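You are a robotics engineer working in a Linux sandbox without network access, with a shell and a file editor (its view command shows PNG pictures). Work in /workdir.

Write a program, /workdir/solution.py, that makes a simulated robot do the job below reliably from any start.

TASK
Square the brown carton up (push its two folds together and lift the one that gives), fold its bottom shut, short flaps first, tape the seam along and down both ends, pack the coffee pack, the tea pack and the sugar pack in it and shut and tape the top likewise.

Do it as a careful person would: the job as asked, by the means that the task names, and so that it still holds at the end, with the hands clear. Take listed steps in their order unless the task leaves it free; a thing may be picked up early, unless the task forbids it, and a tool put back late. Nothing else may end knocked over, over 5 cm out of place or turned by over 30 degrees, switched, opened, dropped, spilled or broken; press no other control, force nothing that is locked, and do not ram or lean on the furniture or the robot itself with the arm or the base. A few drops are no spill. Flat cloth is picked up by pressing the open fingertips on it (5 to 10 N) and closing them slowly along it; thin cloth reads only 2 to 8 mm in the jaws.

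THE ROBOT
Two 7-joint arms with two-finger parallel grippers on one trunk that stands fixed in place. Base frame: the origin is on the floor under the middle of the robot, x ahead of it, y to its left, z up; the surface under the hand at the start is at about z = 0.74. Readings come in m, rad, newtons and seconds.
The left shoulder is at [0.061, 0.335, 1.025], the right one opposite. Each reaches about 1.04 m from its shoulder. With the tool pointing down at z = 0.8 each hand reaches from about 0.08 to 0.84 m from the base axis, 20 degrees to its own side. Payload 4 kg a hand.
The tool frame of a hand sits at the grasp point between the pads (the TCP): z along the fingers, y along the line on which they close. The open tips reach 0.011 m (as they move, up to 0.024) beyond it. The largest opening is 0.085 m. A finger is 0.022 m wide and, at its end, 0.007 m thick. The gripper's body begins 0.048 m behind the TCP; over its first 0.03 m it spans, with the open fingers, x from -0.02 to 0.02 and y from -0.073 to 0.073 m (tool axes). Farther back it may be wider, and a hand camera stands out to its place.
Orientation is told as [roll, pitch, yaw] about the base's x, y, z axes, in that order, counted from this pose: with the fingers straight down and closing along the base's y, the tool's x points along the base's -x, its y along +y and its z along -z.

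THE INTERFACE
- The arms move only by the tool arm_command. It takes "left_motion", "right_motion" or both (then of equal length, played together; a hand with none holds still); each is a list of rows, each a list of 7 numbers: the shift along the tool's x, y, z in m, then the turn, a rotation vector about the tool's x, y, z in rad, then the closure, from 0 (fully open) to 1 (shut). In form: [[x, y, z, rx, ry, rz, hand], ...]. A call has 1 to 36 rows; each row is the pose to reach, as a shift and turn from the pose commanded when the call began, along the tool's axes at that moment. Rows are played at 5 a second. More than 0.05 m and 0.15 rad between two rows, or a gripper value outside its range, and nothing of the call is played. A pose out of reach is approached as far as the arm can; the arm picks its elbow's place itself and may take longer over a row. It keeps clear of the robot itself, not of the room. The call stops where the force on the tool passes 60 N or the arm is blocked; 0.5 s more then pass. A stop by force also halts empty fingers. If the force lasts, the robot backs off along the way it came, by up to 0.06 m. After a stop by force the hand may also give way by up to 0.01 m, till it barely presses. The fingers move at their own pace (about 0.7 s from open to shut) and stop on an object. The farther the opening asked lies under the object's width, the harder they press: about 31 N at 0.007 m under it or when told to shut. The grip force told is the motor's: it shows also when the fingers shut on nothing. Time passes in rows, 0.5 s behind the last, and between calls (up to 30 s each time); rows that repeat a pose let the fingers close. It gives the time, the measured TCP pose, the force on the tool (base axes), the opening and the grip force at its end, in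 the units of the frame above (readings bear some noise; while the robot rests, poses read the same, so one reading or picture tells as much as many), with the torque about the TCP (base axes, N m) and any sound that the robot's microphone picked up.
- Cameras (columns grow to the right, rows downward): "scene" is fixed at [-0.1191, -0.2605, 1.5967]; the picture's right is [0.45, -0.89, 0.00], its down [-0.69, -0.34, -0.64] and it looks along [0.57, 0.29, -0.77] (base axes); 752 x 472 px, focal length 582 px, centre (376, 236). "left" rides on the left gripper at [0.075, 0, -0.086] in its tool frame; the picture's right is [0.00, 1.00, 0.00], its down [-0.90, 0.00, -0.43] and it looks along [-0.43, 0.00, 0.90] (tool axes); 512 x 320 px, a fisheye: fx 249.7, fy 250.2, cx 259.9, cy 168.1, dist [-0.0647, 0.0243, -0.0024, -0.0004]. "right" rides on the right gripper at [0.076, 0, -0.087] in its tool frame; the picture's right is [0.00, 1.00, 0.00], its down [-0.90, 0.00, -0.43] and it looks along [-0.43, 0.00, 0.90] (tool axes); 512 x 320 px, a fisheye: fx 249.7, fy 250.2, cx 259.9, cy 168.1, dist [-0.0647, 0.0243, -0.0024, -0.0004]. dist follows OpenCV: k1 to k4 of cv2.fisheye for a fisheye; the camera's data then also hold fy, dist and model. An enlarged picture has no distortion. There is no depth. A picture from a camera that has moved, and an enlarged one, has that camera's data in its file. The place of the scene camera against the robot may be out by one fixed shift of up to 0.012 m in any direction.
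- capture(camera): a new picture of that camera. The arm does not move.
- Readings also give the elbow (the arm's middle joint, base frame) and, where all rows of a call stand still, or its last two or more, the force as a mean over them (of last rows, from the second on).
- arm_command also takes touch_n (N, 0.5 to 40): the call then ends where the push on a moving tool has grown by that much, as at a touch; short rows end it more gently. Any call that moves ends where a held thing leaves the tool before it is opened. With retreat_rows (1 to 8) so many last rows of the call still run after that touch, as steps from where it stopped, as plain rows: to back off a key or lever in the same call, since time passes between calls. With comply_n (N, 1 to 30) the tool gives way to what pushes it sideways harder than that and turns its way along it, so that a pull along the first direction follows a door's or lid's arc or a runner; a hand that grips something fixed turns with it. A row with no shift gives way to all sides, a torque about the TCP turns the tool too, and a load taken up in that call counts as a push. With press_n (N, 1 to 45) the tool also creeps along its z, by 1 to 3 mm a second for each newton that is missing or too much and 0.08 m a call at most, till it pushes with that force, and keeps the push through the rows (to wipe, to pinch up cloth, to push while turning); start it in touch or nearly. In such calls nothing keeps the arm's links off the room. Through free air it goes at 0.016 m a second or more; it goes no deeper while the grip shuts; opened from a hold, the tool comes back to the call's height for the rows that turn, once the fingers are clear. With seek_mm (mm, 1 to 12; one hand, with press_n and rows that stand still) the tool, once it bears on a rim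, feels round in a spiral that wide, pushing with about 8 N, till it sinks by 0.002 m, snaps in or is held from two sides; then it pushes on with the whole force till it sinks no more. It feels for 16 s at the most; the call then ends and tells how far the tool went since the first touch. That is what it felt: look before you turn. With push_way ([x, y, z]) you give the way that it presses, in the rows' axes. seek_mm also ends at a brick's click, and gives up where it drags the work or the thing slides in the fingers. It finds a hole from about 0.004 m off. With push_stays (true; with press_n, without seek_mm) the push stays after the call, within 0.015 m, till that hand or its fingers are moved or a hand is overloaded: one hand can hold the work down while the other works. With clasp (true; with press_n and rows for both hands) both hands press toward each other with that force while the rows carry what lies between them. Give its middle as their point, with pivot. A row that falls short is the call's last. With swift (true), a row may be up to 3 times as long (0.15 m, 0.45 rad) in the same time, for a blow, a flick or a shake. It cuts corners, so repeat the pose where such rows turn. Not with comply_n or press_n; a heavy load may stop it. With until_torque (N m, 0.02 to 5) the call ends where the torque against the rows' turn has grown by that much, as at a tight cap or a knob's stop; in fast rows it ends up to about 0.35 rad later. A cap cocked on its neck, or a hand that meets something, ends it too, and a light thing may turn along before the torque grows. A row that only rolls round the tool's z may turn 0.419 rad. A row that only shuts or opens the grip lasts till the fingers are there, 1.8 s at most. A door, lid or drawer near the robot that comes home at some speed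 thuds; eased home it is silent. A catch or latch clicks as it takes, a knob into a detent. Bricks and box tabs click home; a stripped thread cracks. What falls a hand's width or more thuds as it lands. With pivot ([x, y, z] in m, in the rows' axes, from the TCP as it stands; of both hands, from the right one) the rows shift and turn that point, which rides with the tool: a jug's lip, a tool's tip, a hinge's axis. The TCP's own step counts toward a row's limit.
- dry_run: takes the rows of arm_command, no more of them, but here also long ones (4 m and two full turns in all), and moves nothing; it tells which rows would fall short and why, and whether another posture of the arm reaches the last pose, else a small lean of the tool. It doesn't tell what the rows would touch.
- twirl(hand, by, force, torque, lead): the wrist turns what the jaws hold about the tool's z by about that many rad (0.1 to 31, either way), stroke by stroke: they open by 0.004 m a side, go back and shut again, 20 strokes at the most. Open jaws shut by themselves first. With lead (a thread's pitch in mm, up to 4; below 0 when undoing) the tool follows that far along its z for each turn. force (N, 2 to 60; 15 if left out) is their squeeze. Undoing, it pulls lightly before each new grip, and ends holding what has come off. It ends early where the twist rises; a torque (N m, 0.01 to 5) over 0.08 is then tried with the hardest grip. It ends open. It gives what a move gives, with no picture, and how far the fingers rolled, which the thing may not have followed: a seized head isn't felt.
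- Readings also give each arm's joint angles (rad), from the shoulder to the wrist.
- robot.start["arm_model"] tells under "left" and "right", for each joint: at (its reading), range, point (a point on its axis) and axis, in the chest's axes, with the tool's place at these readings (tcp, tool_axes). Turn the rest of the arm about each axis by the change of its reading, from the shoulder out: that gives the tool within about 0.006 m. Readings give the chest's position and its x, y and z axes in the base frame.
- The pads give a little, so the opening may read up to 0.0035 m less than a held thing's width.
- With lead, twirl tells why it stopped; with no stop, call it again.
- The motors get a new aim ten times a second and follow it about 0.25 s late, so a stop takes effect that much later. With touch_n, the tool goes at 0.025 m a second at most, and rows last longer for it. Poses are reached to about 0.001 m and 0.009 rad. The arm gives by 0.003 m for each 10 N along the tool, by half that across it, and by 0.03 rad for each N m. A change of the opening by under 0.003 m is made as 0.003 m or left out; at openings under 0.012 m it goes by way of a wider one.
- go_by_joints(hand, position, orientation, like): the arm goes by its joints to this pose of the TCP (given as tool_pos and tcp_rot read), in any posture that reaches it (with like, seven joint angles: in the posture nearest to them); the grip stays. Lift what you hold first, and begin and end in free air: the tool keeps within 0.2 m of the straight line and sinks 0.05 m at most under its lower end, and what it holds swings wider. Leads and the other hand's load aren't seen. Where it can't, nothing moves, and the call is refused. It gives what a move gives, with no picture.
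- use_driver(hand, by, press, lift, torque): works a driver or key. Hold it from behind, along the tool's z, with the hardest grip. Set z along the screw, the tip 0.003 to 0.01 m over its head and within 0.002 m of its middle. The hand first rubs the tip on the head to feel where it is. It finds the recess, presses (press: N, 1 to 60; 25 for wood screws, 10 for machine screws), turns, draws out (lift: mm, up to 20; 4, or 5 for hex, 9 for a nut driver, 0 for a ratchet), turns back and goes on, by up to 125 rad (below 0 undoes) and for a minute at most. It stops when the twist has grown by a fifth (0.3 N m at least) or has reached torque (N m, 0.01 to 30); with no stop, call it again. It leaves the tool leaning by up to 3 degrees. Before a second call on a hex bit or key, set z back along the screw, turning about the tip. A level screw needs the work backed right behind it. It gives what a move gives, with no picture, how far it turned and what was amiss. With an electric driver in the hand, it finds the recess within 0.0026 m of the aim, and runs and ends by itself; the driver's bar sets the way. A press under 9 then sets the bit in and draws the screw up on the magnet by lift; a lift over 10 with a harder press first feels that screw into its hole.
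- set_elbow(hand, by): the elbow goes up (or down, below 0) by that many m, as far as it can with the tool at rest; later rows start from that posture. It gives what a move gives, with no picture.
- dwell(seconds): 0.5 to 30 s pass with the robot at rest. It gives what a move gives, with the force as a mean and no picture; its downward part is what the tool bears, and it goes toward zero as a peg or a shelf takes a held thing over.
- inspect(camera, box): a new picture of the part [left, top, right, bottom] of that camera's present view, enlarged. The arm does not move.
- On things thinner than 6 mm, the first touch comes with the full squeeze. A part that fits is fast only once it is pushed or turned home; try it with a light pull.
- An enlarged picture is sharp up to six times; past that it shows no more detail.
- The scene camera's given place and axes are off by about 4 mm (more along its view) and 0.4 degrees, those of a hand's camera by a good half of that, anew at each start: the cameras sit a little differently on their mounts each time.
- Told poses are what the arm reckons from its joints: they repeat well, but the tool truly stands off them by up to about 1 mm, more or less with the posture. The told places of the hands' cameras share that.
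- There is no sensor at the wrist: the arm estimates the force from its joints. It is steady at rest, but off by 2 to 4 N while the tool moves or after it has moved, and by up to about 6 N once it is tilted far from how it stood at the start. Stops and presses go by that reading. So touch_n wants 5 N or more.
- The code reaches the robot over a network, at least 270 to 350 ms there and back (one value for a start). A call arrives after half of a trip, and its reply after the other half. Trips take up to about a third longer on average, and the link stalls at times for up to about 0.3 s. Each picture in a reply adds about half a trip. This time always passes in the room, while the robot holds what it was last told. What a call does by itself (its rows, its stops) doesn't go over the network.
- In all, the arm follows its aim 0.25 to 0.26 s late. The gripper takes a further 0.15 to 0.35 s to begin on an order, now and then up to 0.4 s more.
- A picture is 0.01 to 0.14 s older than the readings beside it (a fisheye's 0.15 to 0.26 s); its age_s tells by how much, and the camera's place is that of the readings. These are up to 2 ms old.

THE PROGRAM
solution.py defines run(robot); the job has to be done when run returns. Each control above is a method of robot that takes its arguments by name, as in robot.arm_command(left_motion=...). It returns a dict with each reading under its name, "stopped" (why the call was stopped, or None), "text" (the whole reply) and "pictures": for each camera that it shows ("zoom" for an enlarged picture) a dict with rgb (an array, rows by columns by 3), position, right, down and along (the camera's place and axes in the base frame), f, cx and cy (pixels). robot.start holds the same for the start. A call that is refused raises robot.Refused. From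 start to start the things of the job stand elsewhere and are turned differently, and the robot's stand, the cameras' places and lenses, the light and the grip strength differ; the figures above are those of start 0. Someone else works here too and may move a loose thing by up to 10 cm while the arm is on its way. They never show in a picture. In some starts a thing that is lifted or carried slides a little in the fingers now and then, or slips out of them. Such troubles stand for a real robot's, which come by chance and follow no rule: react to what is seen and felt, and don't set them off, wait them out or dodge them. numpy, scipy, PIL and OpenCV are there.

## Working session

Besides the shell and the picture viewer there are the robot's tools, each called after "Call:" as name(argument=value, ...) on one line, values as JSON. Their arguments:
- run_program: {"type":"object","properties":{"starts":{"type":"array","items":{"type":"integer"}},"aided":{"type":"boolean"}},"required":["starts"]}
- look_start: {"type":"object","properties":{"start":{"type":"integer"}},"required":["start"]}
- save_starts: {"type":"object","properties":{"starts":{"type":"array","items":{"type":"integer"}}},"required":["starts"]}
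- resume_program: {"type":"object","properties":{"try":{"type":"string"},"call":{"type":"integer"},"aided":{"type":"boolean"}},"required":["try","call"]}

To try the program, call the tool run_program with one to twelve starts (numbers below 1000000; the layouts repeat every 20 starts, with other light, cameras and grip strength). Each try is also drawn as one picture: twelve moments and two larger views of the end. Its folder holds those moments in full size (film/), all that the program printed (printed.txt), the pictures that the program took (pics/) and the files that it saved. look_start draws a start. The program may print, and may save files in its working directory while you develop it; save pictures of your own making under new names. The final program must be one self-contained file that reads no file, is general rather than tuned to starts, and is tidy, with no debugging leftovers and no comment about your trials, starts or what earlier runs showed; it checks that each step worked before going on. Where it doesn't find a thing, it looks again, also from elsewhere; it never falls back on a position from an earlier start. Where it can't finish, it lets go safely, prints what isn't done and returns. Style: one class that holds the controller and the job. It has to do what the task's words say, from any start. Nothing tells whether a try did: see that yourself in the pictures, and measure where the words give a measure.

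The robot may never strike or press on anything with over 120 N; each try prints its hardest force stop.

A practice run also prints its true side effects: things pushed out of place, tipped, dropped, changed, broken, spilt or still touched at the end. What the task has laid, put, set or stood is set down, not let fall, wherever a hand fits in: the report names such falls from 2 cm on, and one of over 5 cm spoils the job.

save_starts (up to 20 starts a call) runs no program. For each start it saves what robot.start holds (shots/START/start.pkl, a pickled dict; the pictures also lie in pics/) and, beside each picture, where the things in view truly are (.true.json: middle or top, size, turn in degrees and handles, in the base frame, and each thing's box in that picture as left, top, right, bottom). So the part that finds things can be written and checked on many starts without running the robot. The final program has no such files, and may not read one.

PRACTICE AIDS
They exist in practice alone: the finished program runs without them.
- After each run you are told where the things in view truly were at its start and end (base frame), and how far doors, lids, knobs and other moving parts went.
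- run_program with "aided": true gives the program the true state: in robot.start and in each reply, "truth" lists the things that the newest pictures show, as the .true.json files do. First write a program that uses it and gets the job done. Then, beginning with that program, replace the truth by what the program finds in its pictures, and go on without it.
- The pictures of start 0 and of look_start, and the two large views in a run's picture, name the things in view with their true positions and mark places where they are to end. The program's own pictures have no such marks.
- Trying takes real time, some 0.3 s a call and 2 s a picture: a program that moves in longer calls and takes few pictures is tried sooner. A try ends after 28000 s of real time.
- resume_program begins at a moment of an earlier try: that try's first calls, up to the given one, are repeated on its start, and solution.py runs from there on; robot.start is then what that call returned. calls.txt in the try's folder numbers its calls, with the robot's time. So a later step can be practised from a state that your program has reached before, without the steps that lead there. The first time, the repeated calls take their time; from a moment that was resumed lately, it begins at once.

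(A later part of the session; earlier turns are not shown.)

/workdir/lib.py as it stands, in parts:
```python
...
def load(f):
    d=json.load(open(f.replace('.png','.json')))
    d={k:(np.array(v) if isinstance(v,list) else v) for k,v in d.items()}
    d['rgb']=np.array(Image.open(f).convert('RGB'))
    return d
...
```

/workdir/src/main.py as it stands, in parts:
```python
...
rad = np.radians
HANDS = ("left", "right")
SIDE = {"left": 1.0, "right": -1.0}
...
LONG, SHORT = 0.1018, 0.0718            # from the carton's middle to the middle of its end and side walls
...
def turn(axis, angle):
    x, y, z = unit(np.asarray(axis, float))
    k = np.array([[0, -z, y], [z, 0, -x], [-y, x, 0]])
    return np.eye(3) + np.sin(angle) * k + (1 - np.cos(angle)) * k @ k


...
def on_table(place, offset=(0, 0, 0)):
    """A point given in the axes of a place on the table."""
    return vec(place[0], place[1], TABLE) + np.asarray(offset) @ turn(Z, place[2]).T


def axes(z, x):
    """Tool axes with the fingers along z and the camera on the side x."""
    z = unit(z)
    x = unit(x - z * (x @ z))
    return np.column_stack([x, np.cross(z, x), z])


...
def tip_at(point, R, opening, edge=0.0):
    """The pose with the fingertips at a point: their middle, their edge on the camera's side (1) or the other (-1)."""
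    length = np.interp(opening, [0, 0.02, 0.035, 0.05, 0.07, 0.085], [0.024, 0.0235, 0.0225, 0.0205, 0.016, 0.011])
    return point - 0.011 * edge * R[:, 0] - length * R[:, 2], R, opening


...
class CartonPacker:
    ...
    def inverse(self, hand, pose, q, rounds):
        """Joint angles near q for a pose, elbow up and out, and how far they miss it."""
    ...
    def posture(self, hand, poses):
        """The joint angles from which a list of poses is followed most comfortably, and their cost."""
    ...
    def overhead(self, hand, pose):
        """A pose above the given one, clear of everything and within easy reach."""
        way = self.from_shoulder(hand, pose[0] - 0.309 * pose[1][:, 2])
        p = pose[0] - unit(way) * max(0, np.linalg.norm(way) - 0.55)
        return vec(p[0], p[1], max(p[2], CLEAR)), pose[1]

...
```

```bash
cd /workdir && sed -n 800,1183p src/main.py
```

```text
            level = turn(Y, rad(roll)) @ axes(-out, Z)
            upper = np.sign(level[2, 0])
            edge = on_table(where, (LONG + gap) * out + height * Z + 0.011 * upper * level[:, 0])
            return tip_at(edge, turn(Z, where[2]) @ level @ turn(Y, -upper * rad(tilt)), 0.045, upper)

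        def turning(hand):
            return [pose(hand, there, air, roll, 0, squeeze) for roll in np.linspace(roll_from, roll_to, 13)]

        self.approach({h: [pose(h, here, start + 0.13, roll_from, 30, 0.06), pose(h, here, start, roll_from, 30, 0),
                           *turning(h), pose(h, there, end, roll_to, 30, 0)] for h in HANDS})
        self.both(lambda h: [pose(h, here, start, roll_from, 30, 0.025)])
        self.clasp(lambda h: [pose(h, here, start, roll_from, 30, squeeze)], Y, 8)
        self.both(lambda h: [pose(h, here, start + 0.04, roll_from, 30, squeeze), pose(h, here, air, roll_from, 15, squeeze),
                             pose(h, there, air, roll_from, 0, squeeze)], speed=0.1, spin=0.4)
        self.both(turning, spin=0.5)
        self.both(lambda h: [pose(h, there, air, roll_to, 15, squeeze), pose(h, there, end + 0.02, roll_to, 30, squeeze)],
                  speed=0.1, spin=0.4)
        self.both(lambda h: [pose(h, there, end, roll_to, 30, squeeze), pose(h, there, end, roll_to, 30, 0.01)], speed=0.04)
        self.clasping = False
        self.both(lambda h: [pose(h, there, end, roll_to, 30, 0.04), pose(h, there, end + 0.15, roll_to, 30, 0.08)])

    def clasp(self, poses, line, least):
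        self.both(poses, speed=0.04)
        self.clasping = True
        if (self.force("left") - self.force("right")) @ line < 2 * least:
            raise Failed("the carton is not between the hands")

    def swivel(self, place, rim, yaw):
        """Clasp the standing carton from left and right and slide it to the work spot, turned to this yaw."""
        skew = wrap(place[2], np.pi / 2)
        half = LONG if abs(np.sin(place[2])) > 0.7 else SHORT
        here, there = vec(place[0], place[1], skew), vec(*self.spot[:2], skew + yaw - place[2])

        def pose(hand, share, gap, up=0.0):
            where = here + share * (there - here)
            out = SIDE[hand] * turn(Z, where[2]) @ Y
            return tip_at(on_table(where) + (half + gap) * out + (rim - 0.03 + up) * Z, leaning(out, 4, -out), 0.06, 1)

        def arc(hand):
            return [pose(hand, share, -0.003) for share in np.linspace(0, 1, 10)]

        self.approach({h: [pose(h, 0, 0.025, 0.13), *arc(h)] for h in HANDS})
        self.both(lambda h: [pose(h, 0, 0.025)])
        self.clasp(lambda h: arc(h)[:1], turn(Z, skew) @ Y, 3)
        self.both(arc, speed=0.08, spin=0.4)
        self.both(lambda h: [pose(h, 1, 0.012)], speed=0.04)
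        self.clasping = False
        self.both(lambda h: [pose(h, 1, 0.012, 0.05), pose(h, 0.83, 0.04, 0.09), pose(h, 0.55, 0.06, 0.13),
                             pose(h, 0.28, 0.06, 0.13), pose(h, 0, 0.06, 0.13)])

    def settle(self, rim, yaw):
        """The place of the standing carton, once it is at the work spot with its seam at this yaw."""
        for _ in range(3):
            place, self.views = self.find_carton(rim, yaw)
            if (abs(place - vec(*self.spot[:2], yaw)) < (0.015, 0.015, 0.05)).all():
                return place
            self.swivel(place, rim, yaw)
        raise Failed("the carton does not stay at the work spot")

    def quarter_turn(self, place, rim):
        yaw = np.pi / 2 * round(place[2] / (np.pi / 2))
        self.swivel(place, rim, yaw + self.sense() * np.pi / 2)
        return self.settle(rim, np.pi / 2 - yaw)

    def sense(self):
        """Which way the carton is turned: the arm on whose side it stands takes the far wall."""
        return 1 if self.spot[1] < 0.03 else -1

    def fold_short(self, place, rim, over):
        """Fold both short flaps in, past shut, and hold them till their creases have set."""
        def pose(hand, angle):
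            out, a = SIDE[hand] * heading(place[2]), rad(angle)
            along, face = Z * np.cos(a) - out * np.sin(a), out * np.cos(a) + Z * np.sin(a)
            point = on_table(place) + 0.1 * out + (rim - BOARD) * Z + np.interp(angle, [68, 88], [0.056, 0.042]) * along
            return tip_at(point + BOARD * face, leaning(out, 15, out), 0.0, np.interp(angle, [68, 88], [-1, 1]))

        self.approach({h: [moved(pose(h, -20), 0.06 * Z), pose(h, 90)] for h in HANDS})
        self.both(lambda h: [pose(h, -20)])
        self.both(lambda h: [pose(h, a) for a in (*range(-10, over, 10), over)], speed=0.05)
        self.call("dwell", seconds=6)
        self.both(lambda h: [pose(h, a) for a in range(over - 10, int(0.6 * over) - 20, -10)], speed=0.05)
        self.spread(0.03, 0.08)

    def short_flaps_down(self, place, rim):
        """Tell by a look straight down whether neither short flap still stands."""
        self.approach({h: [(on_table(place, vec(0.127 * SIDE[h], 0, rim + 0.15)), axes(-Z, -SIDE[h] * Y), 0.085)] for h in HANDS})
        for hand in HANDS:
            view = self.look(hand)
            flap = [[on_table(place, vec(SIDE[hand] * LONG, y, rim + z)) for y in (-0.03, 0, 0.03)] for z in (0.045, 0.06)]
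            if sample(view, tint(view, "brown"), np.array(flap)).mean() > 0.7:
                return False
        return True

    def fold_long(self, place, rim, packed):
        """Fold both long flaps shut and hold them till their creases have set."""
        left = heading(place[2] + np.pi / 2)

        def pose(hand, angle, up=0.0):
            out, a = SIDE[hand] * left, rad(angle)
            along, face = Z * np.cos(a) - out * np.sin(a), out * np.cos(a) + Z * np.sin(a)
            point = on_table(place) + 0.07 * out + (rim + up) * Z + np.interp(angle, [58, 72], [0.052, 0.032]) * along
            return tip_at(point + BOARD * face, leaning(out, 25, out), 0.04, np.interp(angle, [58, 72], [-1, 1]))

        def fold(hand):
            return [*(pose(hand, a) for a in range(-10, 91, 10)), pose(hand, 90, -0.008)]

        def pin(up):
            return tip_at(on_table(place) + 0.026 * left + (rim + up) * Z, leaning(left, 5, left), 0.085)

        routes = {h: [pose(h, -20, 0.06), *fold(h)] for h in HANDS}
        if packed:      # the short flaps could not be bent far, so one hand keeps them down at first
            self.approach(dict(routes, left=[pin(0.11), pin(0), *fold("left")]))
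            self.move("left", pin(0.05), pin(0), speed=0.06)
            if self.move("left", pin(-0.03), speed=0.02, touch_n=15):
                self.shift("left", -0.003 * Z, speed=0.02)
            self.move("right", pose("right", -20))
            self.move("right", *fold("right"), speed=0.05)
            self.move("left", pin(0.095), pose("left", -20, 0.05), pose("left", -20), speed=0.1)
            self.move("left", *fold("left"), speed=0.05)
        else:
            self.approach(routes)
            self.both(lambda h: [pose(h, -20)])
            self.both(fold, speed=0.05)
        self.call("dwell", seconds=4)
        shut = all(self.force(hand)[2] < 25 for hand in HANDS)
        self.spread(0.02, 0.05, speed=0.05)
        if not shut:
            raise Failed("the long flaps do not lie flat")

    def shut(self, rim, packed):
        for _ in range(3):
            place = self.settle(rim, np.pi / 2)
            self.fold_short(place, rim, 108 if packed else 158)
            if self.short_flaps_down(place, rim):
                return self.fold_long(self.quarter_turn(self.settle(rim, np.pi / 2), rim), rim, packed)
        raise Failed("the short flaps do not stay down")

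    def turn_upright(self):
        self.roll_over(self.settle(BOTTOM_RIM, np.pi / 2), 0.10, 0.0755, 180, 0)

    # ---- the tape gun

    def gun_grip(self, place, upturned=False):
        return on_table(place, HANDLE_END if upturned else GRIP_FROM_HUB), axes(-Z, heading(place[2]))

    def hub_in_hand(self):
        """Where the hub of the held gun is, in the axes of the hand."""
        view, (p, R), step = self.look("right"), self.measured("right"), 0.0005
        plane = HUB + step * np.dstack([*np.mgrid[-100:100, -100:100], np.zeros((200, 200))])
        red = (sample(view, tint(view, "red"), p + plane @ R.T) > 0.5).astype(np.uint8)
        rims = cv2.findContours(cv2.morphologyEx(red, cv2.MORPH_OPEN, np.ones((5, 5), np.uint8)),
                                cv2.RETR_EXTERNAL, cv2.CHAIN_APPROX_NONE)[0]
        if not rims:
            return np.full(3, np.inf)
        (column, row), radius = cv2.minEnclosingCircle(max(rims, key=cv2.contourArea))
        camera = (view["position"] - p) @ R
        return camera + (plane[0, 0] + step * vec(row, column, 0) - camera) * HUB_RADIUS / (radius * step)

    def seated(self, pose):
        """The hand's pose that puts the gun where it would be at this pose had it not slid in the jaws."""
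        pitch = 0.9 * self.slid[2] / HUB[0]
        R = pose[1] @ turn(Y, pitch)
        return pose[0] - (self.slid[0] + pitch * HUB[2]) * R[:, 0], R

    def swing(self):
        """Poses that turn the gun from lying at its home to upright, its nose always just over the table."""
        start = self.gun_grip(self.gun_home)[0]
        end, poses = vec(min(start[0], 0.45), self.spot[1] - 0.23, 0), []
        for share, pitch in ((0, 0), (0.25, 3), (0.5, 10), (0.7, 22), (0.85, 38), (0.95, 55), (1, 72), (1, 90)):
            nose = heading(self.gun_home[2] * (1 - share) - share * np.pi / 2)
            R = axes(-Z, nose) @ turn(Y, -rad(pitch))
            poses.append((vec(*(start + share * (end - start))[:2], TABLE + 0.02 - (GUN_CORNERS @ R[2]).min()), R))
        return poses

    def find_gun(self, then):
        """Bring the right hand over the gun's handle, where a close look shows it."""
        for _ in range(4):
            expected = self.places["gun"]
            p, R = self.gun_grip(expected, self.upturned)
            self.approach({"right": [(p + 0.17 * Z, R, 0.05), (p, R), *then]})
            if not self.find("gun", [self.look("right")]):
                self.search("gun")
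            elif (abs(wrap(self.places["gun"] - expected, 2 * np.pi)) < (0.012, 0.012, 0.15)).all():
                return
        raise Failed("the tape gun could not be reached")

    def grip_gun(self):
        grip = self.gun_grip(self.places["gun"], self.upturned)
        self.move("right", moved(grip, 0.04 * Z))
        if self.move("right", grip, touch_n=12) or not self.grip("right", HANDLE_WIDTH):
            raise Slipped("the tape gun is not in the jaws")
        self.seat, self.slid = self.hub_in_hand(), np.zeros(3)

    def turn_gun_over(self):
        """Lift the upturned gun by its handle's end, so that it swings down in the jaws, and draw it out on its other side."""
        length, over = 0.275, vec(self.spot[0], self.spot[1] - 0.33, TABLE)

        def pose(back, height, lean):
            return over - back * X + height * Z, leaning(-X, lean, -X)

        p, R = self.gun_grip(self.places["gun"], True)
        height = 0.33 if p[1] < self.spot[1] - 0.1 else 0.5
        turning = min(([(over + height * Z, axes(-Z, heading(yaw))) for yaw in np.linspace(self.places["gun"][2], end, 5)]
                       for end in (-np.pi, np.pi)), key=lambda poses: self.posture("right", [(p, R), *poses])[1])
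        self.find_gun(turning)
        self.grip_gun()
        self.jaws("right", HANDLE_WIDTH - 0.003)
        self.move("right", (p + 0.25 * Z, R), moved(self.overhead("right", (p, R)), (height - 0.35) * Z), *turning, speed=0.12)
        self.jaws("right", 0.01)
        self.move("right", pose(0, 0.33, 0), pose(0, 0.3, 60), speed=0.1, spin=0.5)
        self.move("right", pose(0, 0.21, 60), touch_n=7)
        height = self.p["right"][2] - TABLE
        steep = np.arcsin(min(height / length, 0.99))
        self.move("right", *(pose(1.15 * length * (np.cos(a) - np.cos(steep)), 0.03 + (height - 0.03) * np.sin(a) / np.sin(steep),
                                  np.interp(a, [0.3, 0.8], [0, 60])) for a in np.linspace(steep, 0, 9)), speed=0.06, spin=0.4)
        self.release("right", 0.05)
        self.shift("right", 0.1 * Z)
        self.search("gun")

    def gun_sits_well(self):
        self.slid = np.clip(self.hub_in_hand() - self.seat, -0.02, 0.02)
        return abs(self.slid).max() < 0.008

    def lay_gun_down(self):
        """Set the held gun down at its home, from just above."""
        self.gun_sits_well()
        grip = self.seated(self.gun_grip(self.gun_home))
        self.move("right", moved(grip, -0.012 * Z), touch_n=10)
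        self.release("right", 0.05)
        self.move("right", moved(grip, 0.17 * Z))
        self.places["gun"] = self.gun_home

    def gun_at_home(self):
        return not self.upturned and (abs(wrap(self.places["gun"] - self.gun_home, 2 * np.pi)) < (0.02, 0.02, 0.15)).all()

    def bring_gun_home(self):
        home = self.gun_grip(self.gun_home)
        self.search("gun")
        for _ in range(5):
            if self.upturned:
                self.turn_gun_over()
                continue
            self.find_gun([home])
            if self.gun_at_home():
                return
            up = Z * (0.02 if abs(wrap(self.places["gun"][2] - self.gun_home[2], 2 * np.pi)) < 0.6 else 0.2)
            self.grip_gun()
            self.move("right", (self.p["right"] + up, self.R["right"]), moved(home, up), moved(home, 0.02 * Z), speed=0.15)
            self.lay_gun_down()
        raise Failed("the tape gun could not be put back")

    def tape(self, rim, end):
        """Lay one strip up the far end wall and along the seam, and note whether it ran unbroken."""
        def hold(up):
            return tip_at(on_table(place, vec(-0.06, 0, rim + up)), leaning(-X, 25, X), 0.06, -1)

        def gun(x, up, y=0.0):
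            R = turn(Z, place[2]) @ axes(Y, -Z)
            return self.seated((on_table(place, vec(x, y, rim + up)) - R @ ROLLER, R))

        def roll_to(x):
            ahead = (x - (self.p["right"] + self.R["right"] @ ROLLER - on_table(place)) @ heading(place[2])) * heading(place[2])
            still = [(self.p["right"], self.R["right"])] * 5
            self.move("right", *still, moved(still[0], ahead), speed=0.03, press_n=9, push_way=(-Z @ self.R["right"]).tolist())

        place, swing, self.slid = self.settle(rim, 0), self.swing(), np.zeros(3)
        low = 0.035 - rim
        self.find_gun([*swing, gun(0.13, low), gun(-0.09, 0.01)])
        if not self.gun_at_home():
            raise Slipped("the tape gun is not at its place")
        self.approach({"left": [hold(0.1), hold(0)]})
        self.move("left", hold(0.06), hold(-0.0055), speed=0.05)
        if not 3 < self.force("left")[2] < 25:
            raise Failed("the flaps do not lie flat under the hand")
        self.grip_gun()
        self.move("right", *swing, speed=0.12, spin=0.5)
        if self.gun_sits_well():
            self.move("right", gun(0.13, low, -0.13), gun(0.13, low), gun(0.13, -0.062), speed=0.12)
            if self.gun_sits_well():
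                self.move("right", gun(0.119, -0.062), gun(0.103, -0.052), gun(0.103, -0.042), speed=0.02)
                self.heard = []
                self.move("right", gun(0.103, 0.005), gun(0.102, 0.016), gun(0.092, 0.012), speed=0.02)
                roll_to(0.03)
                self.move("left", hold(0.03), moved(hold(0.12), 0.22 * Y))
                roll_to(-0.088)
                self.strips[end] = "snap" not in self.heard and self.heard.count("rip") >= 6
                p, R = gun(-0.075, 0.09)
                self.move("right", gun(-0.088, 0.03), (p, turn(Y, rad(20)) @ R), speed=0.1)     # drawn away and tipped, the tape parts
                self.move("right", gun(-0.05, 0.035, -0.08), gun(-0.03, 0.0, -0.15), swing[-1], speed=0.2)
            else:
                self.move("right", gun(0.13, low + 0.01), gun(0.13, low + 0.01, -0.13), swing[-1], speed=0.1)
        self.move("right", *swing[::-1], speed=0.12, spin=0.5)
        self.lay_gun_down()
        if not (self.find("gun", [self.look("right")]) and self.gun_at_home()):
            raise Slipped("the tape gun is not at its place")

    def taped(self, place, rim):
        """Whether tape shows all along the seam, and for each hand whether it does on the end wall that it faces."""
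        def redder(view, points):
            across = np.array([0, 0.008, -0.008, 0.045, -0.045, 0.052, -0.052])[:, None] * Y
            colour = sample(view, view["colour"], on_table(place, np.array(points)[:, None] + across))
            on, beside = (cv2.cvtColor(c.mean(1)[None], cv2.COLOR_RGB2HSV)[0, :, 0] for c in (colour[:, :3], colour[:, 3:]))
            return beside - on
        seam = np.max([redder(view, [vec(x, 0, rim) for x in np.linspace(-0.09, 0.09, 13)]) for view in self.views], 0)
        ends = {view["hand"]: redder(view, [vec(SIDE[view["hand"]] * (LONG + BOARD / 2), 0, rim - down)
                                            for down in (0.012, 0.022, 0.032)]) for view in self.views}
        self.note("taped", np.round(seam), {h: np.round(e) for h, e in ends.items()})
        return np.median(seam) > 1, {hand: np.median(end) > 1 for hand, end in ends.items()}

    def lay_strip(self, rim, end):
        for _ in range(6):
            try:
                if self.places["gun"] is None:
                    self.bring_gun_home()
                if not self.strips[end]:
                    self.tape(rim, end)
                if self.strips[end]:
                    return
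            except Slipped as reason:
                print(f"The hands look for the tape gun, because {reason}.")
                self.release("right", 0.06)
                self.places["gun"] = None
        raise Failed("no unbroken strip of tape could be laid")

    def seal(self, rim):
        """Tape the seam from each end wall in turn, until it is covered and taped down both."""
        self.strips = [False, False]
        leaving = "left" if self.sense() > 0 else "right"
        for attempt in range(6):
            end = attempt % 2
            if not self.strips[end]:
                self.lay_strip(rim, end)
            place = self.quarter_turn(self.settle(rim, 0), rim)
            seam, ends = self.taped(place, rim)
            self.strips[end] = ends[leaving] and seam
            if all(self.strips) and all(ends.values()):
                return
            self.swivel(place, rim, (1 + self.sense()) * np.pi / 2)
        raise Failed("the tape does not cover the seam and both ends")

    # ---- the job

    def note(self, *a):
        pass

    def steps(self):
        return [("find the things", self.survey),
                ("make room for the carton", self.make_room),
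                ("square the carton up", self.square_up),
                ("fold the bottom shut", lambda: self.shut(BOTTOM_RIM, False)),
                ("tape the bottom", lambda: self.seal(BOTTOM_RIM)),
                ("turn the carton upright", self.turn_upright),
                ("pack the coffee, the tea and the sugar", self.fill),
                ("fold the top shut", lambda: self.shut(TOP_RIM, True)),
                ("tape the top", lambda: self.seal(TOP_RIM))]

    def let_go(self):
        """Set down whatever the hands hold and take them out of the way."""
        if self.clasping:
            self.spread(0, -0.12, touch_n=8)
            apart = 0.03 * unit(self.p["left"] - self.p["right"])
            self.both(lambda h: [(self.p[h] + SIDE[h] * apart, self.R[h])], speed=0.04)
        for hand in HANDS:
            if self.held[hand]:
                self.shift(hand, (TABLE + 0.02 - self.p[hand][2]) * Z, touch_n=8)
                self.release(hand, self.opening(hand) + 0.012)
        self.rise(*HANDS)

    def run(self):
        steps = self.steps()
        try:
            while steps:
                steps[0][1]()
                print("Done:", steps.pop(0)[0])
        except (Failed, self.robot.Refused) as reason:
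            print(f"Stopped, because {reason}. Not done:", "; ".join(name for name, _ in steps))
        try:
            self.let_go()
        except (Failed, self.robot.Refused) as reason:
            print(f"The hands could not be taken clear, because {reason}.")


def run(robot):
    CartonPacker(robot).run()
```

```bash
cd /workdir && cat src/dev.py && cat mk2.py && cat lg.py && cat sv.py && ls runs | tail -20
```

```text
# ======== development only ========
import pickle, base64, zlib, sys, time as _time
_fit = fit
FITS = []
def fit(*a):
    r = _fit(*a); FITS.append(round(float(r[1]), 2)); return r

class Dev(CartonPacker):
    def __init__(self, robot):
        if STATE:
            S = pickle.loads(zlib.decompress(base64.b64decode(STATE)))
            robot.start = dict(robot.start, arm_model=S["model"]); robot.start.setdefault("chest position", S["chest"])
        super().__init__(robot)
        self.T, self.shots, self.depth = {}, [], 0
        if STATE: self.__dict__.update(S)
        if STATE and self.gun_home is None and "gun" in self.places: self.gun_home = self.places["gun"]
    def note(self, *a):
        print(f"{self.now['time']:.0f}", *a)
    def st(self, hand):
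        L = self.now
        return f"{hand[0]}{np.round(L[hand+'_tool_pos'],4).tolist()} F{L[hand+'_force']} w{L[hand+'_gripper_width']}"
    def call(self, control, **args):
        who = [f.f_code.co_name for f in self.frames() if f.f_code.co_name not in ("call", "play", "follow", "move", "both", "shift", "<lambda>", "wrapper", "<listcomp>", "<genexpr>")][0]
        try:
            r = super().call(control, **args)
        except self.robot.Refused as e:
            self.note("REFUSED", who, control, args.get("hand"), str(e)[:200]); raise
        if control == "capture":
            self.T.update({t["name"].replace("brown carton ", ""): t for t in r.get("truth", [])}); self.lastT = r.get("truth", [])
        else:
            hands = [h for h in HANDS if h + "_motion" in args or args.get("hand") == h] or HANDS
            extra = [l[:150] for l in r["text"].split("\n") if any(k in l for k in ("reach", "heard", "slid", "short"))]
            if r["stopped"]: extra.append("touch" if "as much as was asked" in r["stopped"] else "STOP " + r["stopped"][:110])
            if extra or who not in ("approach", "rise", "jaws", "spread"):
                self.note("  .", who, *[self.st(h) for h in hands], *(["! " + " | ".join(extra)] if extra else []))
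        return r
    def frames(self):
        f = sys._getframe(1)
        while f: yield f; f = f.f_back
    def posture(self, hand, poses):
        q, cost = super().posture(hand, poses)
        if cost > 0.9 and sys._getframe(1).f_code.co_name == "approach": self.note("cost", hand, sys._getframe(2).f_code.co_name, np.round(q, 1), round(cost, 2))
        return q, cost
    def look(self, hand):
        v = super().look(hand)
        self.shots.append(dict(time=self.now["time"], view={k: x for k, x in v.items() if k != "colour"}, truth=getattr(self, "lastT", []), cast=self.cast[hand],
                               who=[f.f_code.co_name for f in self.frames()][1:5]))
        return v
    def carton_truth(self):
        T = self.T; c = T.get("brown carton")
        if not c: return ""
        return f"true {c['centre']} {c['yaw']:.0f} " + " ".join(f"{''.join(w[0] for w in k.split())}={v['now']:.0f}" for k, v in sorted(T.items()) if abs(v.get("now", 0)) > 1.5)
    def find(self, name, views):
        FITS.clear(); ok = super().find(name, views); p = self.places.get(name, np.zeros(3))
        t = self.T.get({"gun": "red tape gun", "flat carton": "brown carton"}.get(name, name + " pack")); e = ""
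        if t and ok:
            c, yaw = vec(*t["centre"]), rad(t["yaw"])
            if name == "gun": c = vec(*t["handles"][0]) + turn(Z, yaw) @ vec(0.131, 0.0265, 0)
            if name == "flat carton": c = c + 0.07 * heading(yaw); yaw += np.pi / 2
            e = f"err {np.round((p[:2]-c[:2])*1e3,1).tolist()} {np.degrees(wrap(p[2]-yaw)):.1f}"
        self.note("find", name + "(up)" * (name == "gun" and self.upturned), ok, np.round(p, 3).tolist(), FITS, e); return ok
    def find_carton(self, rim, yaw):
        FITS.clear()
        try: p, v = super().find_carton(rim, yaw)
        except Failed: self.note("carton?", FITS, self.carton_truth()); raise
        self.note("carton", np.round(p, 4).tolist(), FITS, self.carton_truth()); return p, v
    def look_at(self, place):
        self.T = {}; return super().look_at(place)
    def roll_over(self, place, *a):
        self.note("roll", np.round(place, 4).tolist(), FITS[-7:], self.carton_truth()); super().roll_over(place, *a)
    def open_out(self, place, *a):
        self.note("open", np.round(place, 4).tolist(), a, FITS[-7:], self.carton_truth()); super().open_out(place, *a)
    def choose_spot(self):
        super().choose_spot(); self.note("spot", np.round(self.spot, 3), "edge", GRID[self.bench][:, 0].min().round(3), "left", GRID[self.bench][:, 1].max().round(3))
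    def hub_in_hand(self):
        h = super().hub_in_hand(); self.note("hub", np.round(h * 1e3, 1), "T", np.round(vec(*self.now["right_ft_torque"]) @ self.R["right"], 2), "grip", self.now["right_grip_force"]); return h
    def stow(self, name):
        try: super().stow(name)
        finally: self.note("stowed", name, FITS[-1:], self.T.get(name + " pack", {}).get("centre"))
    def steps(self):
        def wrap_step(k, step):
            def wrapper():
                S = {n: v for n, v in self.__dict__.items() if n not in ("robot", "now", "shots", "views", "T", "lastT")}
                pickle.dump((self.now["time"], S), open(f"state{k}.pkl", "wb")); self.note("== step", k, f"cpu {_time.process_time():.0f}")
                step()
            return wrapper
        return [(n, wrap_step(k, s)) for k, (n, s) in enumerate(super().steps())][FIRST:LAST] + [("extra", lambda: extra(self))]

def run(robot):
    import io, contextlib
    job, out = Dev(robot), io.StringIO()
    try:
        with contextlib.redirect_stdout(out):
            job.run()
    finally:
        open("log.txt", "w").write(out.getvalue())
        pickle.dump(job.shots, open("shots.pkl", "wb"))
        print("\n".join(l[:200] for l in out.getvalue().split("\n") if l.startswith(("Stopped", "The "))) or "all done")
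"""mk2.py [run first [last]] | final"""
import os,sys,glob,pickle,base64,zlib,re
a=sys.argv[1:]; main=open('src/main.py').read()
if a[:1]==['final']:
    open('solution.py','w').write(main); sys.exit()
state=None; first=0; last=None
if a and a[0]!='-':
    d=sorted(glob.glob('runs/'+a[0]+'*'))[0]; first=int(a[1]); t,S=pickle.load(open(f'{d}/state{first}.pkl','rb'))
    state=base64.b64encode(zlib.compress(pickle.dumps(S))).decode()
    L=[l.split() for l in open(d+'/calls.txt') if l[0].isdigit()]
    print('resume',d,min(L,key=lambda l:abs(float(l[1])-t)),t)
if len(a)>2: last=int(a[2])
open('solution.py','w').write(main[:main.index('def run(robot):')]+open('src/dev.py').read()+(open(os.environ['X']).read() if 'X' in os.environ else '\ndef extra(self): pass\n')+f'\nSTATE={state!r}\nFIRST,LAST={first},{last}\n')
"""lg.py run [start [from to] [grep]] : compact view of dev logs"""
import sys,glob,re
a=sys.argv[1:]
ds=sorted(glob.glob(f'runs/{a[0]}*'+(f'_start{a[1]}' if len(a)>1 and a[1]!='-' else '')))
for d in ds:
    L=open(d+'/log.txt').read().split('\n')
    L=[re.sub(r'STOP stopped in row \d+ \((\w)\w+ hand\): the held thing left the tool.*',r'left-tool(\1)',l).replace(', ',',').replace('  . ','') for l in L if l and not l.startswith('Done')]
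    if len(a)>=4 and a[2][0].isdigit():
        t=0
        for l in L:
            if l[0].isdigit(): t=float(l.split()[0])
            if float(a[2])<=t<=float(a[3]) and (len(a)<5 or re.search(a[4],l)): print(l[:190])
    else:
        print('##',d[5:],L[-1].split()[0])
        pat=a[2] if len(a)>2 else r'^The|^Stopped|REFUSED|reach|STOP|thud|False|carton\?|cost .* ([2-9]\.|\d\d+\.)\d+$'
        for l in L:
            if re.search(pat,l): print('  ',l[:190])
"""sv.py run who-filter cols scale [slice] : montage of the program's views (shots.pkl) -> tmp/a.png"""
import sys,glob,pickle,numpy as np,cv2
d=sorted(glob.glob('runs/'+sys.argv[1]+'*'))[-1]
S=pickle.load(open(d+'/shots.pkl','rb')); a=sys.argv[2:]+[None]*4
if a[0] and a[0]!='all':
    if a[0][0].isdigit():
        lo,hi=map(float,a[0].split('-')); S=[s for s in S if lo<=s['time']<=hi]
    else: S=[s for s in S if any(k in s['who'] for k in a[0].split(','))]
if a[3]: S=eval('S['+a[3]+']') if ':' in a[3] else [S[int(i)] for i in a[3].split(',')]
c=int(a[1] or 3); k=float(a[2] or 1); ims=[]
for s in S:
    im=cv2.resize(s['view']['rgb'],None,fx=k,fy=k,interpolation=cv2.INTER_AREA if k<1 else cv2.INTER_CUBIC).copy()
    cv2.putText(im,f"{s['time']:.0f} {s['view']['hand'][0]} {s['who'][0]}",(3,14),0,0.45,(0,255,255),1); ims.append(im)
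while len(ims)%c: ims.append(ims[0]*0)
cv2.imwrite('tmp/a.png',np.vstack([np.hstack(ims[i:i+c]) for i in range(0,len(ims),c)])[...,::-1]); print(len(S))
031_start5
032_start5
033_start5
034_start5
035_start0
035_start11
035_start15
035_start18
035_start2
035_start3
036_start5
037_start5
038_start0
038_start11
038_start15
038_start18
038_start2
038_start3
039_start0
039_start18
```

```bash
cd /workdir && python3 lg.py 039 18 140 260; ls runs/039_start18 runs/039_start18/film
```

```text
140 open_out l[0.3932,-0.0326,0.7636] F[0.7,3.1,-1.7] w0.0504 r[0.3913,-0.2325,0.8889] F[3.2,-9.8,11.9] w0.042
142 open_out l[0.3922,-0.0233,0.7661] F[1.0,-2.1,-1.0] w0.0504 ! left-tool(r)
144 open_out l[0.3932,-0.0227,0.7659] F[0.4,-2.5,-2.0] w0.0504
146 open_out l[0.3935,0.1058,0.8446] F[1.1,-2.4,-1.0] w0.0504
149 open_out r[0.3922,-0.1674,0.8595] F[1.8,-3.5,5.2] w0.0392
153 open_out l[0.3937,0.1051,0.8441] F[1.1,-1.9,-0.8] w0.0504 r[0.3919,-0.1675,0.8594] F[2.2,-3.7,4.7] w0.0392
157 open_out r[0.3908,-0.294,0.9185] F[2.9,-2.6,1.9] w0.0392
173 roll [0.394,-0.1623,-0.0162] [0.21,0.33,0.12,0.34,0.36,0.36,0.75] true [0.398,-0.157,0.742] -91 bw=92 lw=88 rw=88
173 cost left roll_over [-0.2  0.5 -0.5  1.8 -1.   1.3  1.5] 4.33
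200 roll_over l[0.4026,-0.0123,0.8238] F[0.9,-3.1,2.1] w0.0452 r[0.3975,-0.3125,0.8237] F[4.7,-3.0,5.1] w0.0452
203 clasp l[0.4055,-0.0349,0.8233] F[0.3,15.1,3.5] w0.0464 r[0.3987,-0.2892,0.8238] F[3.7,-19.9,2.7] w0.046
206 roll_over l[0.3934,-0.0358,0.908] F[0.5,14.8,-2.1] w0.0464 r[0.3922,-0.2847,0.9086] F[5.5,-23.9,2.1] w0.0464
212 roll_over l[0.3933,-0.036,0.9075] F[1.4,15.4,-0.8] w0.046 r[0.3921,-0.285,0.9087] F[4.5,-20.6,2.9] w0.046
215 roll_over l[0.3834,-0.0347,0.8959] F[0.7,15.8,-0.9] w0.046 r[0.3818,-0.2888,0.8856] F[3.0,-18.2,2.8] w0.0456 ! left hand out of reach,approached as far as the arm can: row 8 (row 8: join
216 roll_over l[0.3847,-0.0372,0.8829] F[0.2,18.9,0.5] w0.0464 r[0.3815,-0.291,0.8722] F[2.6,-23.5,3.9] w0.0464 ! left hand out of reach,approached as far as the arm can: row 3 (row 3: joint
218 roll_over l[0.3833,-0.0423,0.8806] F[-1.9,3.3,-0.7] w0.0444 r[0.3801,-0.2964,0.8731] F[1.7,-5.6,1.6] w0.0552 ! left hand out of reach,approached as far as the arm can: row 1 (row 1: join
219 rise l[0.3855,-0.0425,0.8918] F[-1.4,4.2,-3.6] w0.0444 r[0.3806,-0.2974,0.8843] F[2.4,-6.9,1.0] w0.0436 ! left hand out of reach,approached as far as the arm can: row 1 (row 1: joint 4,5
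runs/039_start18:
calls.txt
film
film.png
log.txt
pics
printed.txt
shots.pkl
solution.py
state0.pkl
state1.pkl
state2.pkl

runs/039_start18/film:
00_0s.png
01_28s.png
02_44s.png
03_57s.png
04_70s.png
05_83s.png
06_103s.png
07_121s.png
08_140s.png
09_157s.png
10_197s.png
11_219s.png
```

```bash
cd /workdir && grep -n "out of reach" runs/039_start18/log.txt | cut -c150-420; cat tmp/ik1.py; python3 -c "
import pickle
s=pickle.load(open('shots/0/start.pkl','rb'))
import numpy as np
np.set_printoptions(precision=3,suppress=True)
for h in ('left','right'):
    m=s['arm_model'][h]
    print(np.array(m['range']).T); print(np.array(m['point'])); print(np.array(m['axis'])); print(m['at'])
"; cat tmp/t4.py; for n in 0 2 3 11 15 18; do grep -h "spot\|cost" runs/038_start$n/log.txt; done
```

```text
ach, approached as far as the arm can: row 8 (row 8: joint 4 at its end (1 is at the shoulder); short by 0.008 m and 0.087 rad)
ch, approached as far as the arm can: row 3 (row 3: joint 4, 5 at its end (1 is at the shoulder); short by 0.007 m and 0.017 rad)
ach, approached as far as the arm can: row 1 (row 1: joint 4, 5 at its end (1 is at the shoulder); short by 0.02 m and 0.017 rad)
approached as far as the arm can: row 1 (row 1: joint 4, 5 at its end (1 is at the shoulder); short by 0.024 m and 0.0 rad)
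import pickle,numpy as np
exec(open('src/main.py').read())
class R0: pass
r=R0(); r.start=pickle.load(open('shots/5/start.pkl','rb')); j=CartonPacker(r)
low,high=np.array(j.model['right']['range']).T
for name,h,yaw,edge,foot in [(1,(.44,-.5),3,.255,.68),(2,(.44,-.36),3,.355,.75),(3,(.43,-.6),1,.305,.73),(5,(.36,-.42),0,.255,.7),(7,(.59,-.55),9,.355,.75),(11,(.51,-.54),10,.405,.8),(12,(.43,-.45),25,.255,.69),(14,(.54,-.48),5,.305,.68),(15,(.38,-.62),12,.255,.66),(18,(.33,-.52),-9,.205,.6)]:
    yaw=rad(yaw); hub=vec(*h,0)+turn(Z,yaw)@vec(.131,.0265,0); j.gun_home=j.places['gun']=vec(hub[0],hub[1],yaw)
    bg=GRID[j.footprint('gun')][:,1].max()+.3; x=max(.39,min(max(.45,edge+.125),foot-.22)); y=max(bg,0.383-np.sqrt(.655**2-(x-.06)**2)); j.spot=vec(x,y,TABLE)
    place=vec(x,y,0); out=[]
    for rim in (BOTTOM_RIM,TOP_RIM):
        def gun(x,up,y=0.): R=axes(Y,-Z); return (on_table(place,vec(x,y,rim+up))-R@ROLLER,R)
        sw=j.swing(); lo=.035-rim; grip=j.gun_grip(j.gun_home)
        route=[moved(grip,.17*Z),grip,*sw,gun(.13,lo,-.13),gun(.13,lo),gun(.1,.01),gun(0,.01),gun(-.09,.01),(gun(-.07,.12)[0],turn(Y,rad(25))@axes(Y,-Z)),gun(-.04,.05,-.1),gun(-.02,.02,-.2),sw[-1]]
        q,c=j.posture('right',[j.overhead('right',route[0]),*route]); m=[]
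        for p in route:
            q,e=j.inverse('right',p,q,15); g=np.minimum(q-low,high-q); m.append((g.min(),g.argmin()+1,e))
        k=int(np.argmin([a[0] for a in m])); out.append(f"cost {c:.2f} margin {m[k][0]:.2f} j{m[k][1]} at {k} miss {max(a[2] for a in m):.4f}")
    print(name,np.round(j.spot[:2],3),*out,sep=' | ')
print(np.round([p for p,R in sw],3))
print(np.round(sw[-1][1],2), np.round(axes(Y,-Z),2))
[[-3.054 -2.199 -3.054  0.035 -3.054 -2.042 -3.054]
 [ 3.054  2.199  3.054  2.531  3.054  2.042  3.054]]
[[ 0.06   0.33  -0.128]
 [ 0.061  0.335  0.   ]
 [ 0.205  0.323  0.153]
 [ 0.351  0.301  0.302]
 [ 0.51   0.434  0.279]
 [ 0.589  0.503  0.269]
 [ 0.589  0.503  0.102]]
[[ 0.     0.    -1.   ]
 [ 0.128  0.992  0.   ]
 [ 0.681 -0.088  0.727]
 [-0.509  0.657  0.556]
 [ 0.746  0.659 -0.095]
 [-0.662  0.75   0.   ]
 [-0.     0.001 -1.   ]]
[0.12811, 0.75643, 0.94405, 1.17967, -0.59202, 1.47533, -2.41815]
[[-3.054 -2.199 -3.054  0.035 -3.054 -2.042 -3.054]
 [ 3.054  2.199  3.054  2.531  3.054  2.042  3.054]]
[[ 0.06  -0.33  -0.128]
 [ 0.061 -0.335  0.   ]
 [ 0.141 -0.319  0.194]
 [ 0.215 -0.292  0.389]
 [ 0.371 -0.155  0.367]
 [ 0.451 -0.087  0.356]
 [ 0.451 -0.087  0.188]]
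[[ 0.     0.     1.   ]
 [-0.271  0.963  0.   ]
 [-0.371 -0.105 -0.923]
 [-0.618  0.769  0.162]
 [-0.763 -0.637  0.11 ]
 [-0.64   0.768 -0.   ]
 [ 0.     0.     1.   ]]
[0.27489, 0.39584, -0.43197, 1.31947, 0.16319, 1.46084, 2.44503]
import json,glob,numpy as np
for n in range(20):
    T={}
    for f in sorted(glob.glob(f'shots/{n}/pics/*.true.json')):
        d=json.load(open(f))
        for t in (d if isinstance(d,list) else d['things']): T[t['name']]=t
    def s(k,off=0,key='centre'):
        if k not in T: return '      --       '
        t=T[k]; c=t[key] if key=='centre' else t[key][0]
        return '%.2f %5.2f %4d'%(c[0]+off,c[1],t['yaw'])
    c=T.get('brown carton') or {'yaw':0,'centre':[0,0]}; a=np.radians(c['yaw']); c['centre']=[c['centre'][0]+0.07*np.cos(a),c['centre'][1]+0.07*np.sin(a)]; c['yaw']+=90
    print('%2d'%n,'L',s('carton leaflet',-0.096),'|C',s('brown carton'),'|G',s('red tape gun',key='handles'),'|',s('coffee pack'),'|',s('tea pack'),'|',s('sugar pack'),'|B',s('serving board'),[k for k in T if not any(w in k for w in ('carton','pack','gun','board','setting'))])
28 spot [0.39  0.005 0.74 ] edge 0.21 left 0.365
37 spot [0.49  0.025 0.74 ] edge 0.365 left 0.365
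27 spot [ 0.45  -0.143  0.74 ] edge 0.31 left 0.215
227 cost left roll_over [-0.   0.5 -0.2  1.6 -1.   1.4  1.5] 1.04
924 cost left roll_over [ 0.1  0.3  0.   1.9 -1.2  1.2 -1. ] 1.97
38 spot [ 0.535 -0.068  0.74 ] edge 0.41 left 0.22
27 spot [ 0.44  -0.151  0.74 ] edge 0.265 left 0.17
164 cost left roll_over [-0.   0.5 -0.2  1.6 -1.   1.4  1.5] 1.11
941 cost left roll_over [ 0.1  0.3  0.   1.9 -1.2  1.2 -1. ] 2.7
37 spot [ 0.39 -0.16  0.74] edge 0.205 left 0.22
```

View /workdir/runs/039_start18/film.png

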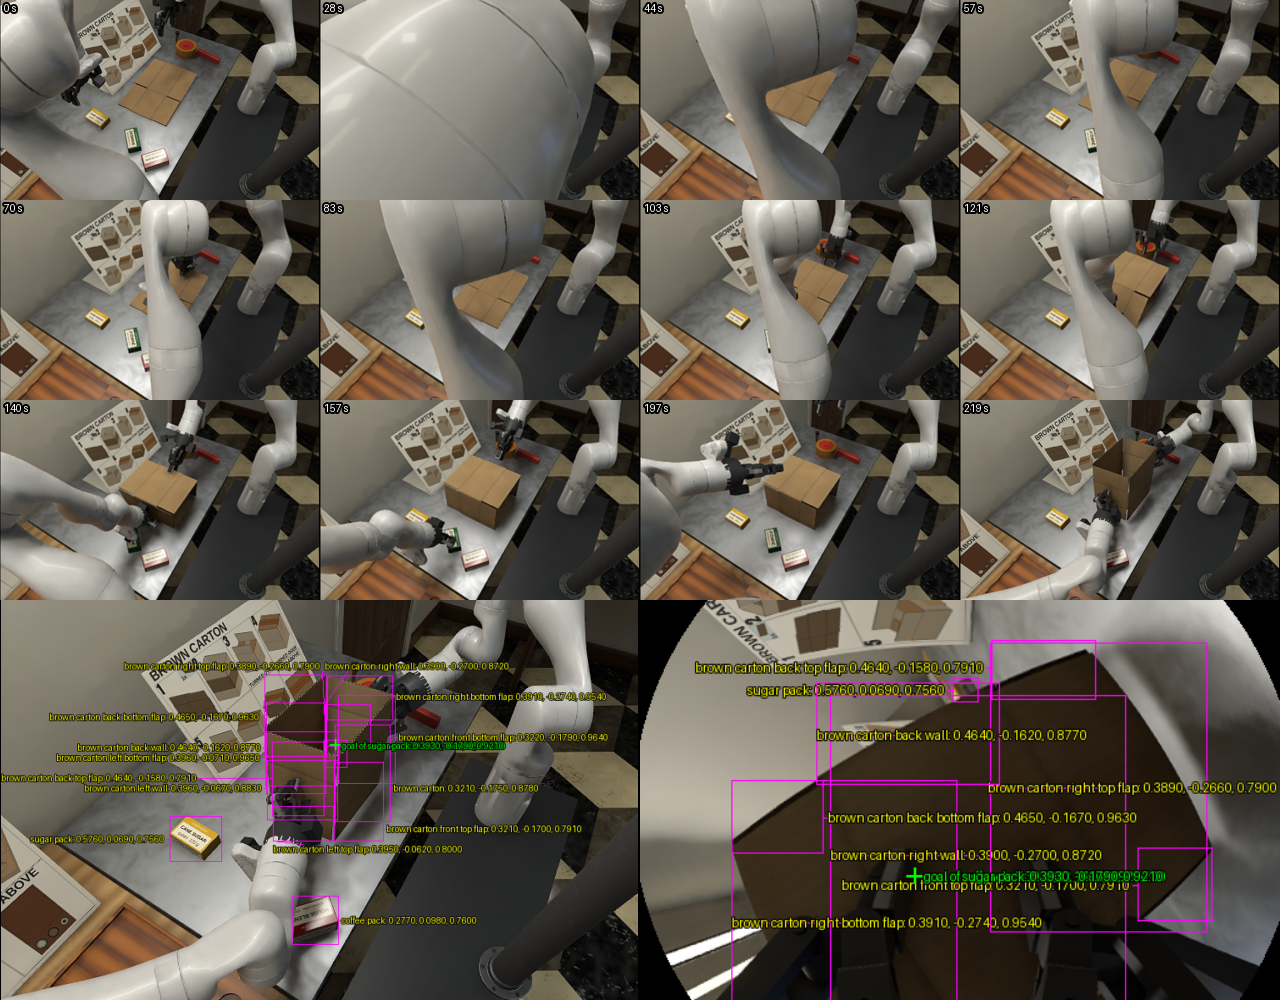

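```bash
cd /workdir && python3 tmp/t4.py | cut -c1-150; cat > tmp/ik2.py <<'E'
import pickle,numpy as np
exec(open('src/main.py').read())
class R0: pass
r=R0(); r.start=pickle.load(open('shots/5/start.pkl','rb')); j=CartonPacker(r)
def pose(hand, where, height, roll, tilt, gap):
    out = SIDE[hand] * Y
    level = turn(Y, rad(roll)) @ axes(-out, Z)
    upper = np.sign(level[2, 0])
    edge = on_table(where, (LONG + gap) * out + height * Z + 0.011 * upper * level[:, 0])
    return tip_at(edge, turn(Z, where[2]) @ level @ turn(Y, -upper * rad(tilt)), 0.045, upper)
def ev(h,route):
    low,high=np.array(j.model[h]['range']).T
    q,c=j.posture(h,[j.overhead(h,route[0]),*route]); m=[]
    for p in route:
        q,e=j.inverse(h,p,q,15); g=np.minimum(q-low,high-q); m.append((g.min(),g.argmin()+1,e))
    k=int(np.argmin([a[0] for a in m])); return f"{h[0]} {c:5.2f} m{m[k][0]:.2f} j{m[k][1]}@{k:2d}"
for start,end,a,b,t0,t1 in [(0.0735,0.1225,30,120,30,30),(0.0735,0.1225,-30,60,30,15),(0.0735,0.1225,-10,80,30,15),(0.0735,0.1225,-45,45,30,30),(0.1,0.0755,180,0,30,30)]:
    print(a,b,t0,t1)
    for x,y in [(.39,-.17),(.39,.01),(.44,-.15),(.45,.03),(.49,.025),(.535,-.068)]:
        w=(x,y,0); out=[]
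        for h in HANDS:
            route=[pose(h,w,start+.13,a,t0,.06),pose(h,w,start,a,t0,0),pose(h,w,.17,a,t0/2,0),*[pose(h,w,.17,r_,0,0) for r_ in np.linspace(a,b,9)],pose(h,w,.17,b,t1/2,0),pose(h,w,end,b,t1,0),pose(h,w,end,b,t1,.04),pose(h,w,end+.15,b,t1,.08)]
            out.append(ev(h,route))
        print('  ',x,y,*out,sep='  ')
E
python3 tmp/ik2.py
```

```text
 0 L 0.61 -0.10  -94 |C 0.34 -0.07   -6 |G       --        | 0.53  0.17 -167 | 0.36  0.20 -129 | 0.53  0.27  118 |B 0.43  0.52  -90 []
 1 L 0.65 -0.11  -98 |C 0.41 -0.20   21 |G 0.44 -0.50    3 | 0.38  0.07   88 | 0.36  0.18 -127 | 0.50  0.08  101 |B 0.48  0.41  -90 []
 2 L       --        |C 0.60 -0.08    4 |G 0.44 -0.36    3 | 0.44  0.18   91 | 0.70  0.23  -75 | 0.56  0.23 -179 |B 0.58  0.52  -90 []
 3 L 0.73 -0.23  -91 |C 0.49 -0.32    8 |G 0.43 -0.60    1 | 0.44  0.13 -164 | 0.61 -0.09  145 | 0.47 -0.06  156 |B 0.53  0.36  -90 []
 4 L       --        |C 0.45 -0.23  -23 |G 0.41 -0.55   16 | 0.40  0.05   16 | 0.35  0.19   96 | 0.51  0.11  -91 |B       --        []
 5 L 0.67 -0.15  -92 |C 0.46 -0.12   14 |G 0.36 -0.42    0 | 0.32  0.22  125 | 0.45  0.13  -40 | 0.67  0.16  117 |B 0.48  0.47  -90 []
 6 L 0.74 -0.18  -90 |C       --        |G       --        | 0.49  0.11    6 | 0.49  0.20  -88 | 0.66  0.05  102 |B       --        []
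 7 L       --        |C 0.53 -0.18   36 |G 0.59 -0.55    9 | 0.43  0.09 -125 | 0.61  0.07  173 | 0.65  0.20   62 |B       --        []
 8 L       --        |C 0.56 -0.14    9 |G       --        | 0.41  0.09   87 | 0.47  0.20 -149 | 0.68  0.10  -84 |B       --        []
 9 L 0.73 -0.10  -92 |C 0.48 -0.09   36 |G       --        | 0.52  0.15  -46 | 0.65  0.25  115 | 0.64  0.12   24 |B 0.53  0.47  -90 []
10 L       --        |C 0.41 -0.18    3 |G       --        | 0.40  0.17   95 | 0.56  0.08  105 | 0.68  0.17  131 |B 0.53  0.41  -90 []
11 L 0.80 -0.24  -96 |C       --        |G 0.51 -0.54   10 | 0.48  0.04  -29 | 0.64  0.10  -83 | 0.74  0.05   76 |B 0.63  0.36  -90 []
12 L 0.69 -0.14  -90 |C 0.53 -0.13  -13 |G 0.43 -0.45   25 | 0.37  0.11    2 | 0.36  0.23  166 | 0.53  0.14  -40 |B 0.48  0.47  -90 []
13 L       --        |C 0.51 -0.17  -20 |G       --        | 0.44  0.06 -172 | 0.49  0.19   65 | 0.68  0.15 -170 |B 0.53  0.41  -90 []
14 L 0.67 -0.08  -84 |C 0.49 -0.16   -3 |G 0.54 -0.48    5 | 0.39  0.13   52 | 0.46  0.24   15 | 0.65  0.22 -135 |B 0.53  0.47  -90 []
15 L 0.66 -0.38  -89 |C 0.43 -0.22  -10 |G 0.38 -0.62   12 | 0.37  0.01  171 | 0.56  0.07  -80 | 0.35  0.10   10 |B 0.48  0.32  -90 []
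16 L       --        |C 0.48 -0.17  -10 |G       --        | 0.34  0.18   42 | 0.45  0.08   96 | 0.55  0.09 -145 |B       --        []
17 L       --        |C 0.54 -0.14   -1 |G       --        | 0.39  0.18  109 | 0.51  0.19  -45 | 0.73  0.13   21 |B       --        []
18 L 0.60 -0.28  -91 |C 0.45 -0.21    3 |G 0.33 -0.52   -9 | 0.28  0.10   50 | 0.39  0.07  136 | 0.58  0.07  178 |B 0.43  0.36  -90 []
19 L       --        |C 0.47 -0.07    9 |G 0.46 -0.39    5 | 0.40  0.17  105 | 0.64  0.20  -14 | 0.67 -0.03  -90 |B 0.53  0.47  -90 []
30 120 30 30
    0.39  -0.17  l  8.75 m0.00 j4@13  r  0.58 m0.21 j4@13
    0.39  0.01  l  5.83 m0.00 j4@13  r  6.78 m0.00 j4@13
    0.44  -0.15  l  1.26 m0.02 j4@15  r  0.51 m0.27 j4@13
    0.45  0.03  l  0.93 m0.10 j4@13  r  1.10 m0.06 j4@13
    0.49  0.025  l  0.64 m0.21 j4@13  r  0.74 m0.18 j4@13
    0.535  -0.068  l  0.47 m0.31 j4@13  r  0.32 m0.39 j4@13
-30 60 30 15
    0.39  -0.17  l  2.92 m0.02 j4@ 0  r  0.64 m0.19 j6@15
    0.39  0.01  l  1.38 m0.10 j4@ 1  r  1.43 m0.08 j4@ 1
    0.44  -0.15  l  2.70 m0.17 j4@ 0  r  0.62 m0.21 j6@15
    0.45  0.03  l  0.61 m0.29 j4@ 1  r  0.99 m0.25 j4@ 1
    0.49  0.025  l  0.53 m0.32 j7@ 0  r  0.81 m0.33 j7@ 0
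    0.535  -0.068  l  0.70 m0.31 j7@ 0  r  0.50 m0.26 j6@15
-10 80 30 15
    0.39  -0.17  l  2.77 m0.19 j1@ 1  r  0.71 m0.17 j6@15
    0.39  0.01  l  0.72 m0.25 j4@ 1  r  0.75 m0.23 j4@ 1
    0.44  -0.15  l  2.35 m0.27 j1@ 1  r  0.69 m0.18 j6@15
    0.45  0.03  l  0.50 m0.30 j7@ 3  r  0.64 m0.31 j7@ 3
    0.49  0.025  l  0.45 m0.29 j7@ 3  r  0.55 m0.27 j7@ 3
    0.535  -0.068  l  0.60 m0.23 j7@ 3  r  0.57 m0.23 j6@15
-45 45 30 30
    0.39  -0.17  l 44.78 m0.00 j4@ 0  r  0.69 m0.16 j6@15
    0.39  0.01  l  1.64 m0.02 j4@ 1  r  1.70 m0.00 j4@ 1
    0.44  -0.15  l 27.95 m0.00 j7@ 0  r  0.71 m0.16 j6@15
    0.45  0.03  l  1.08 m0.21 j4@ 1  r  1.19 m0.17 j4@ 1
    0.49  0.025  l  0.86 m0.29 j6@15  r  0.91 m0.29 j4@ 1
    0.535  -0.068  l  0.72 m0.35 j6@15  r  0.65 m0.19 j6@15
180 0 30 30
    0.39  -0.17  l  6.59 m0.00 j7@11  r  0.28 m0.37 j7@11
    0.39  0.01  l  0.90 m0.19 j7@11  r  1.09 m0.15 j7@11
    0.44  -0.15  l  2.91 m0.00 j7@11  r  0.27 m0.38 j7@11
    0.45  0.03  l  0.60 m0.23 j7@11  r  0.92 m0.12 j7@11
    0.49  0.025  l  0.49 m0.27 j7@11  r  0.66 m0.20 j7@11
    0.535  -0.068  l  0.52 m0.26 j7@11  r  0.25 m0.40 j7@11
```

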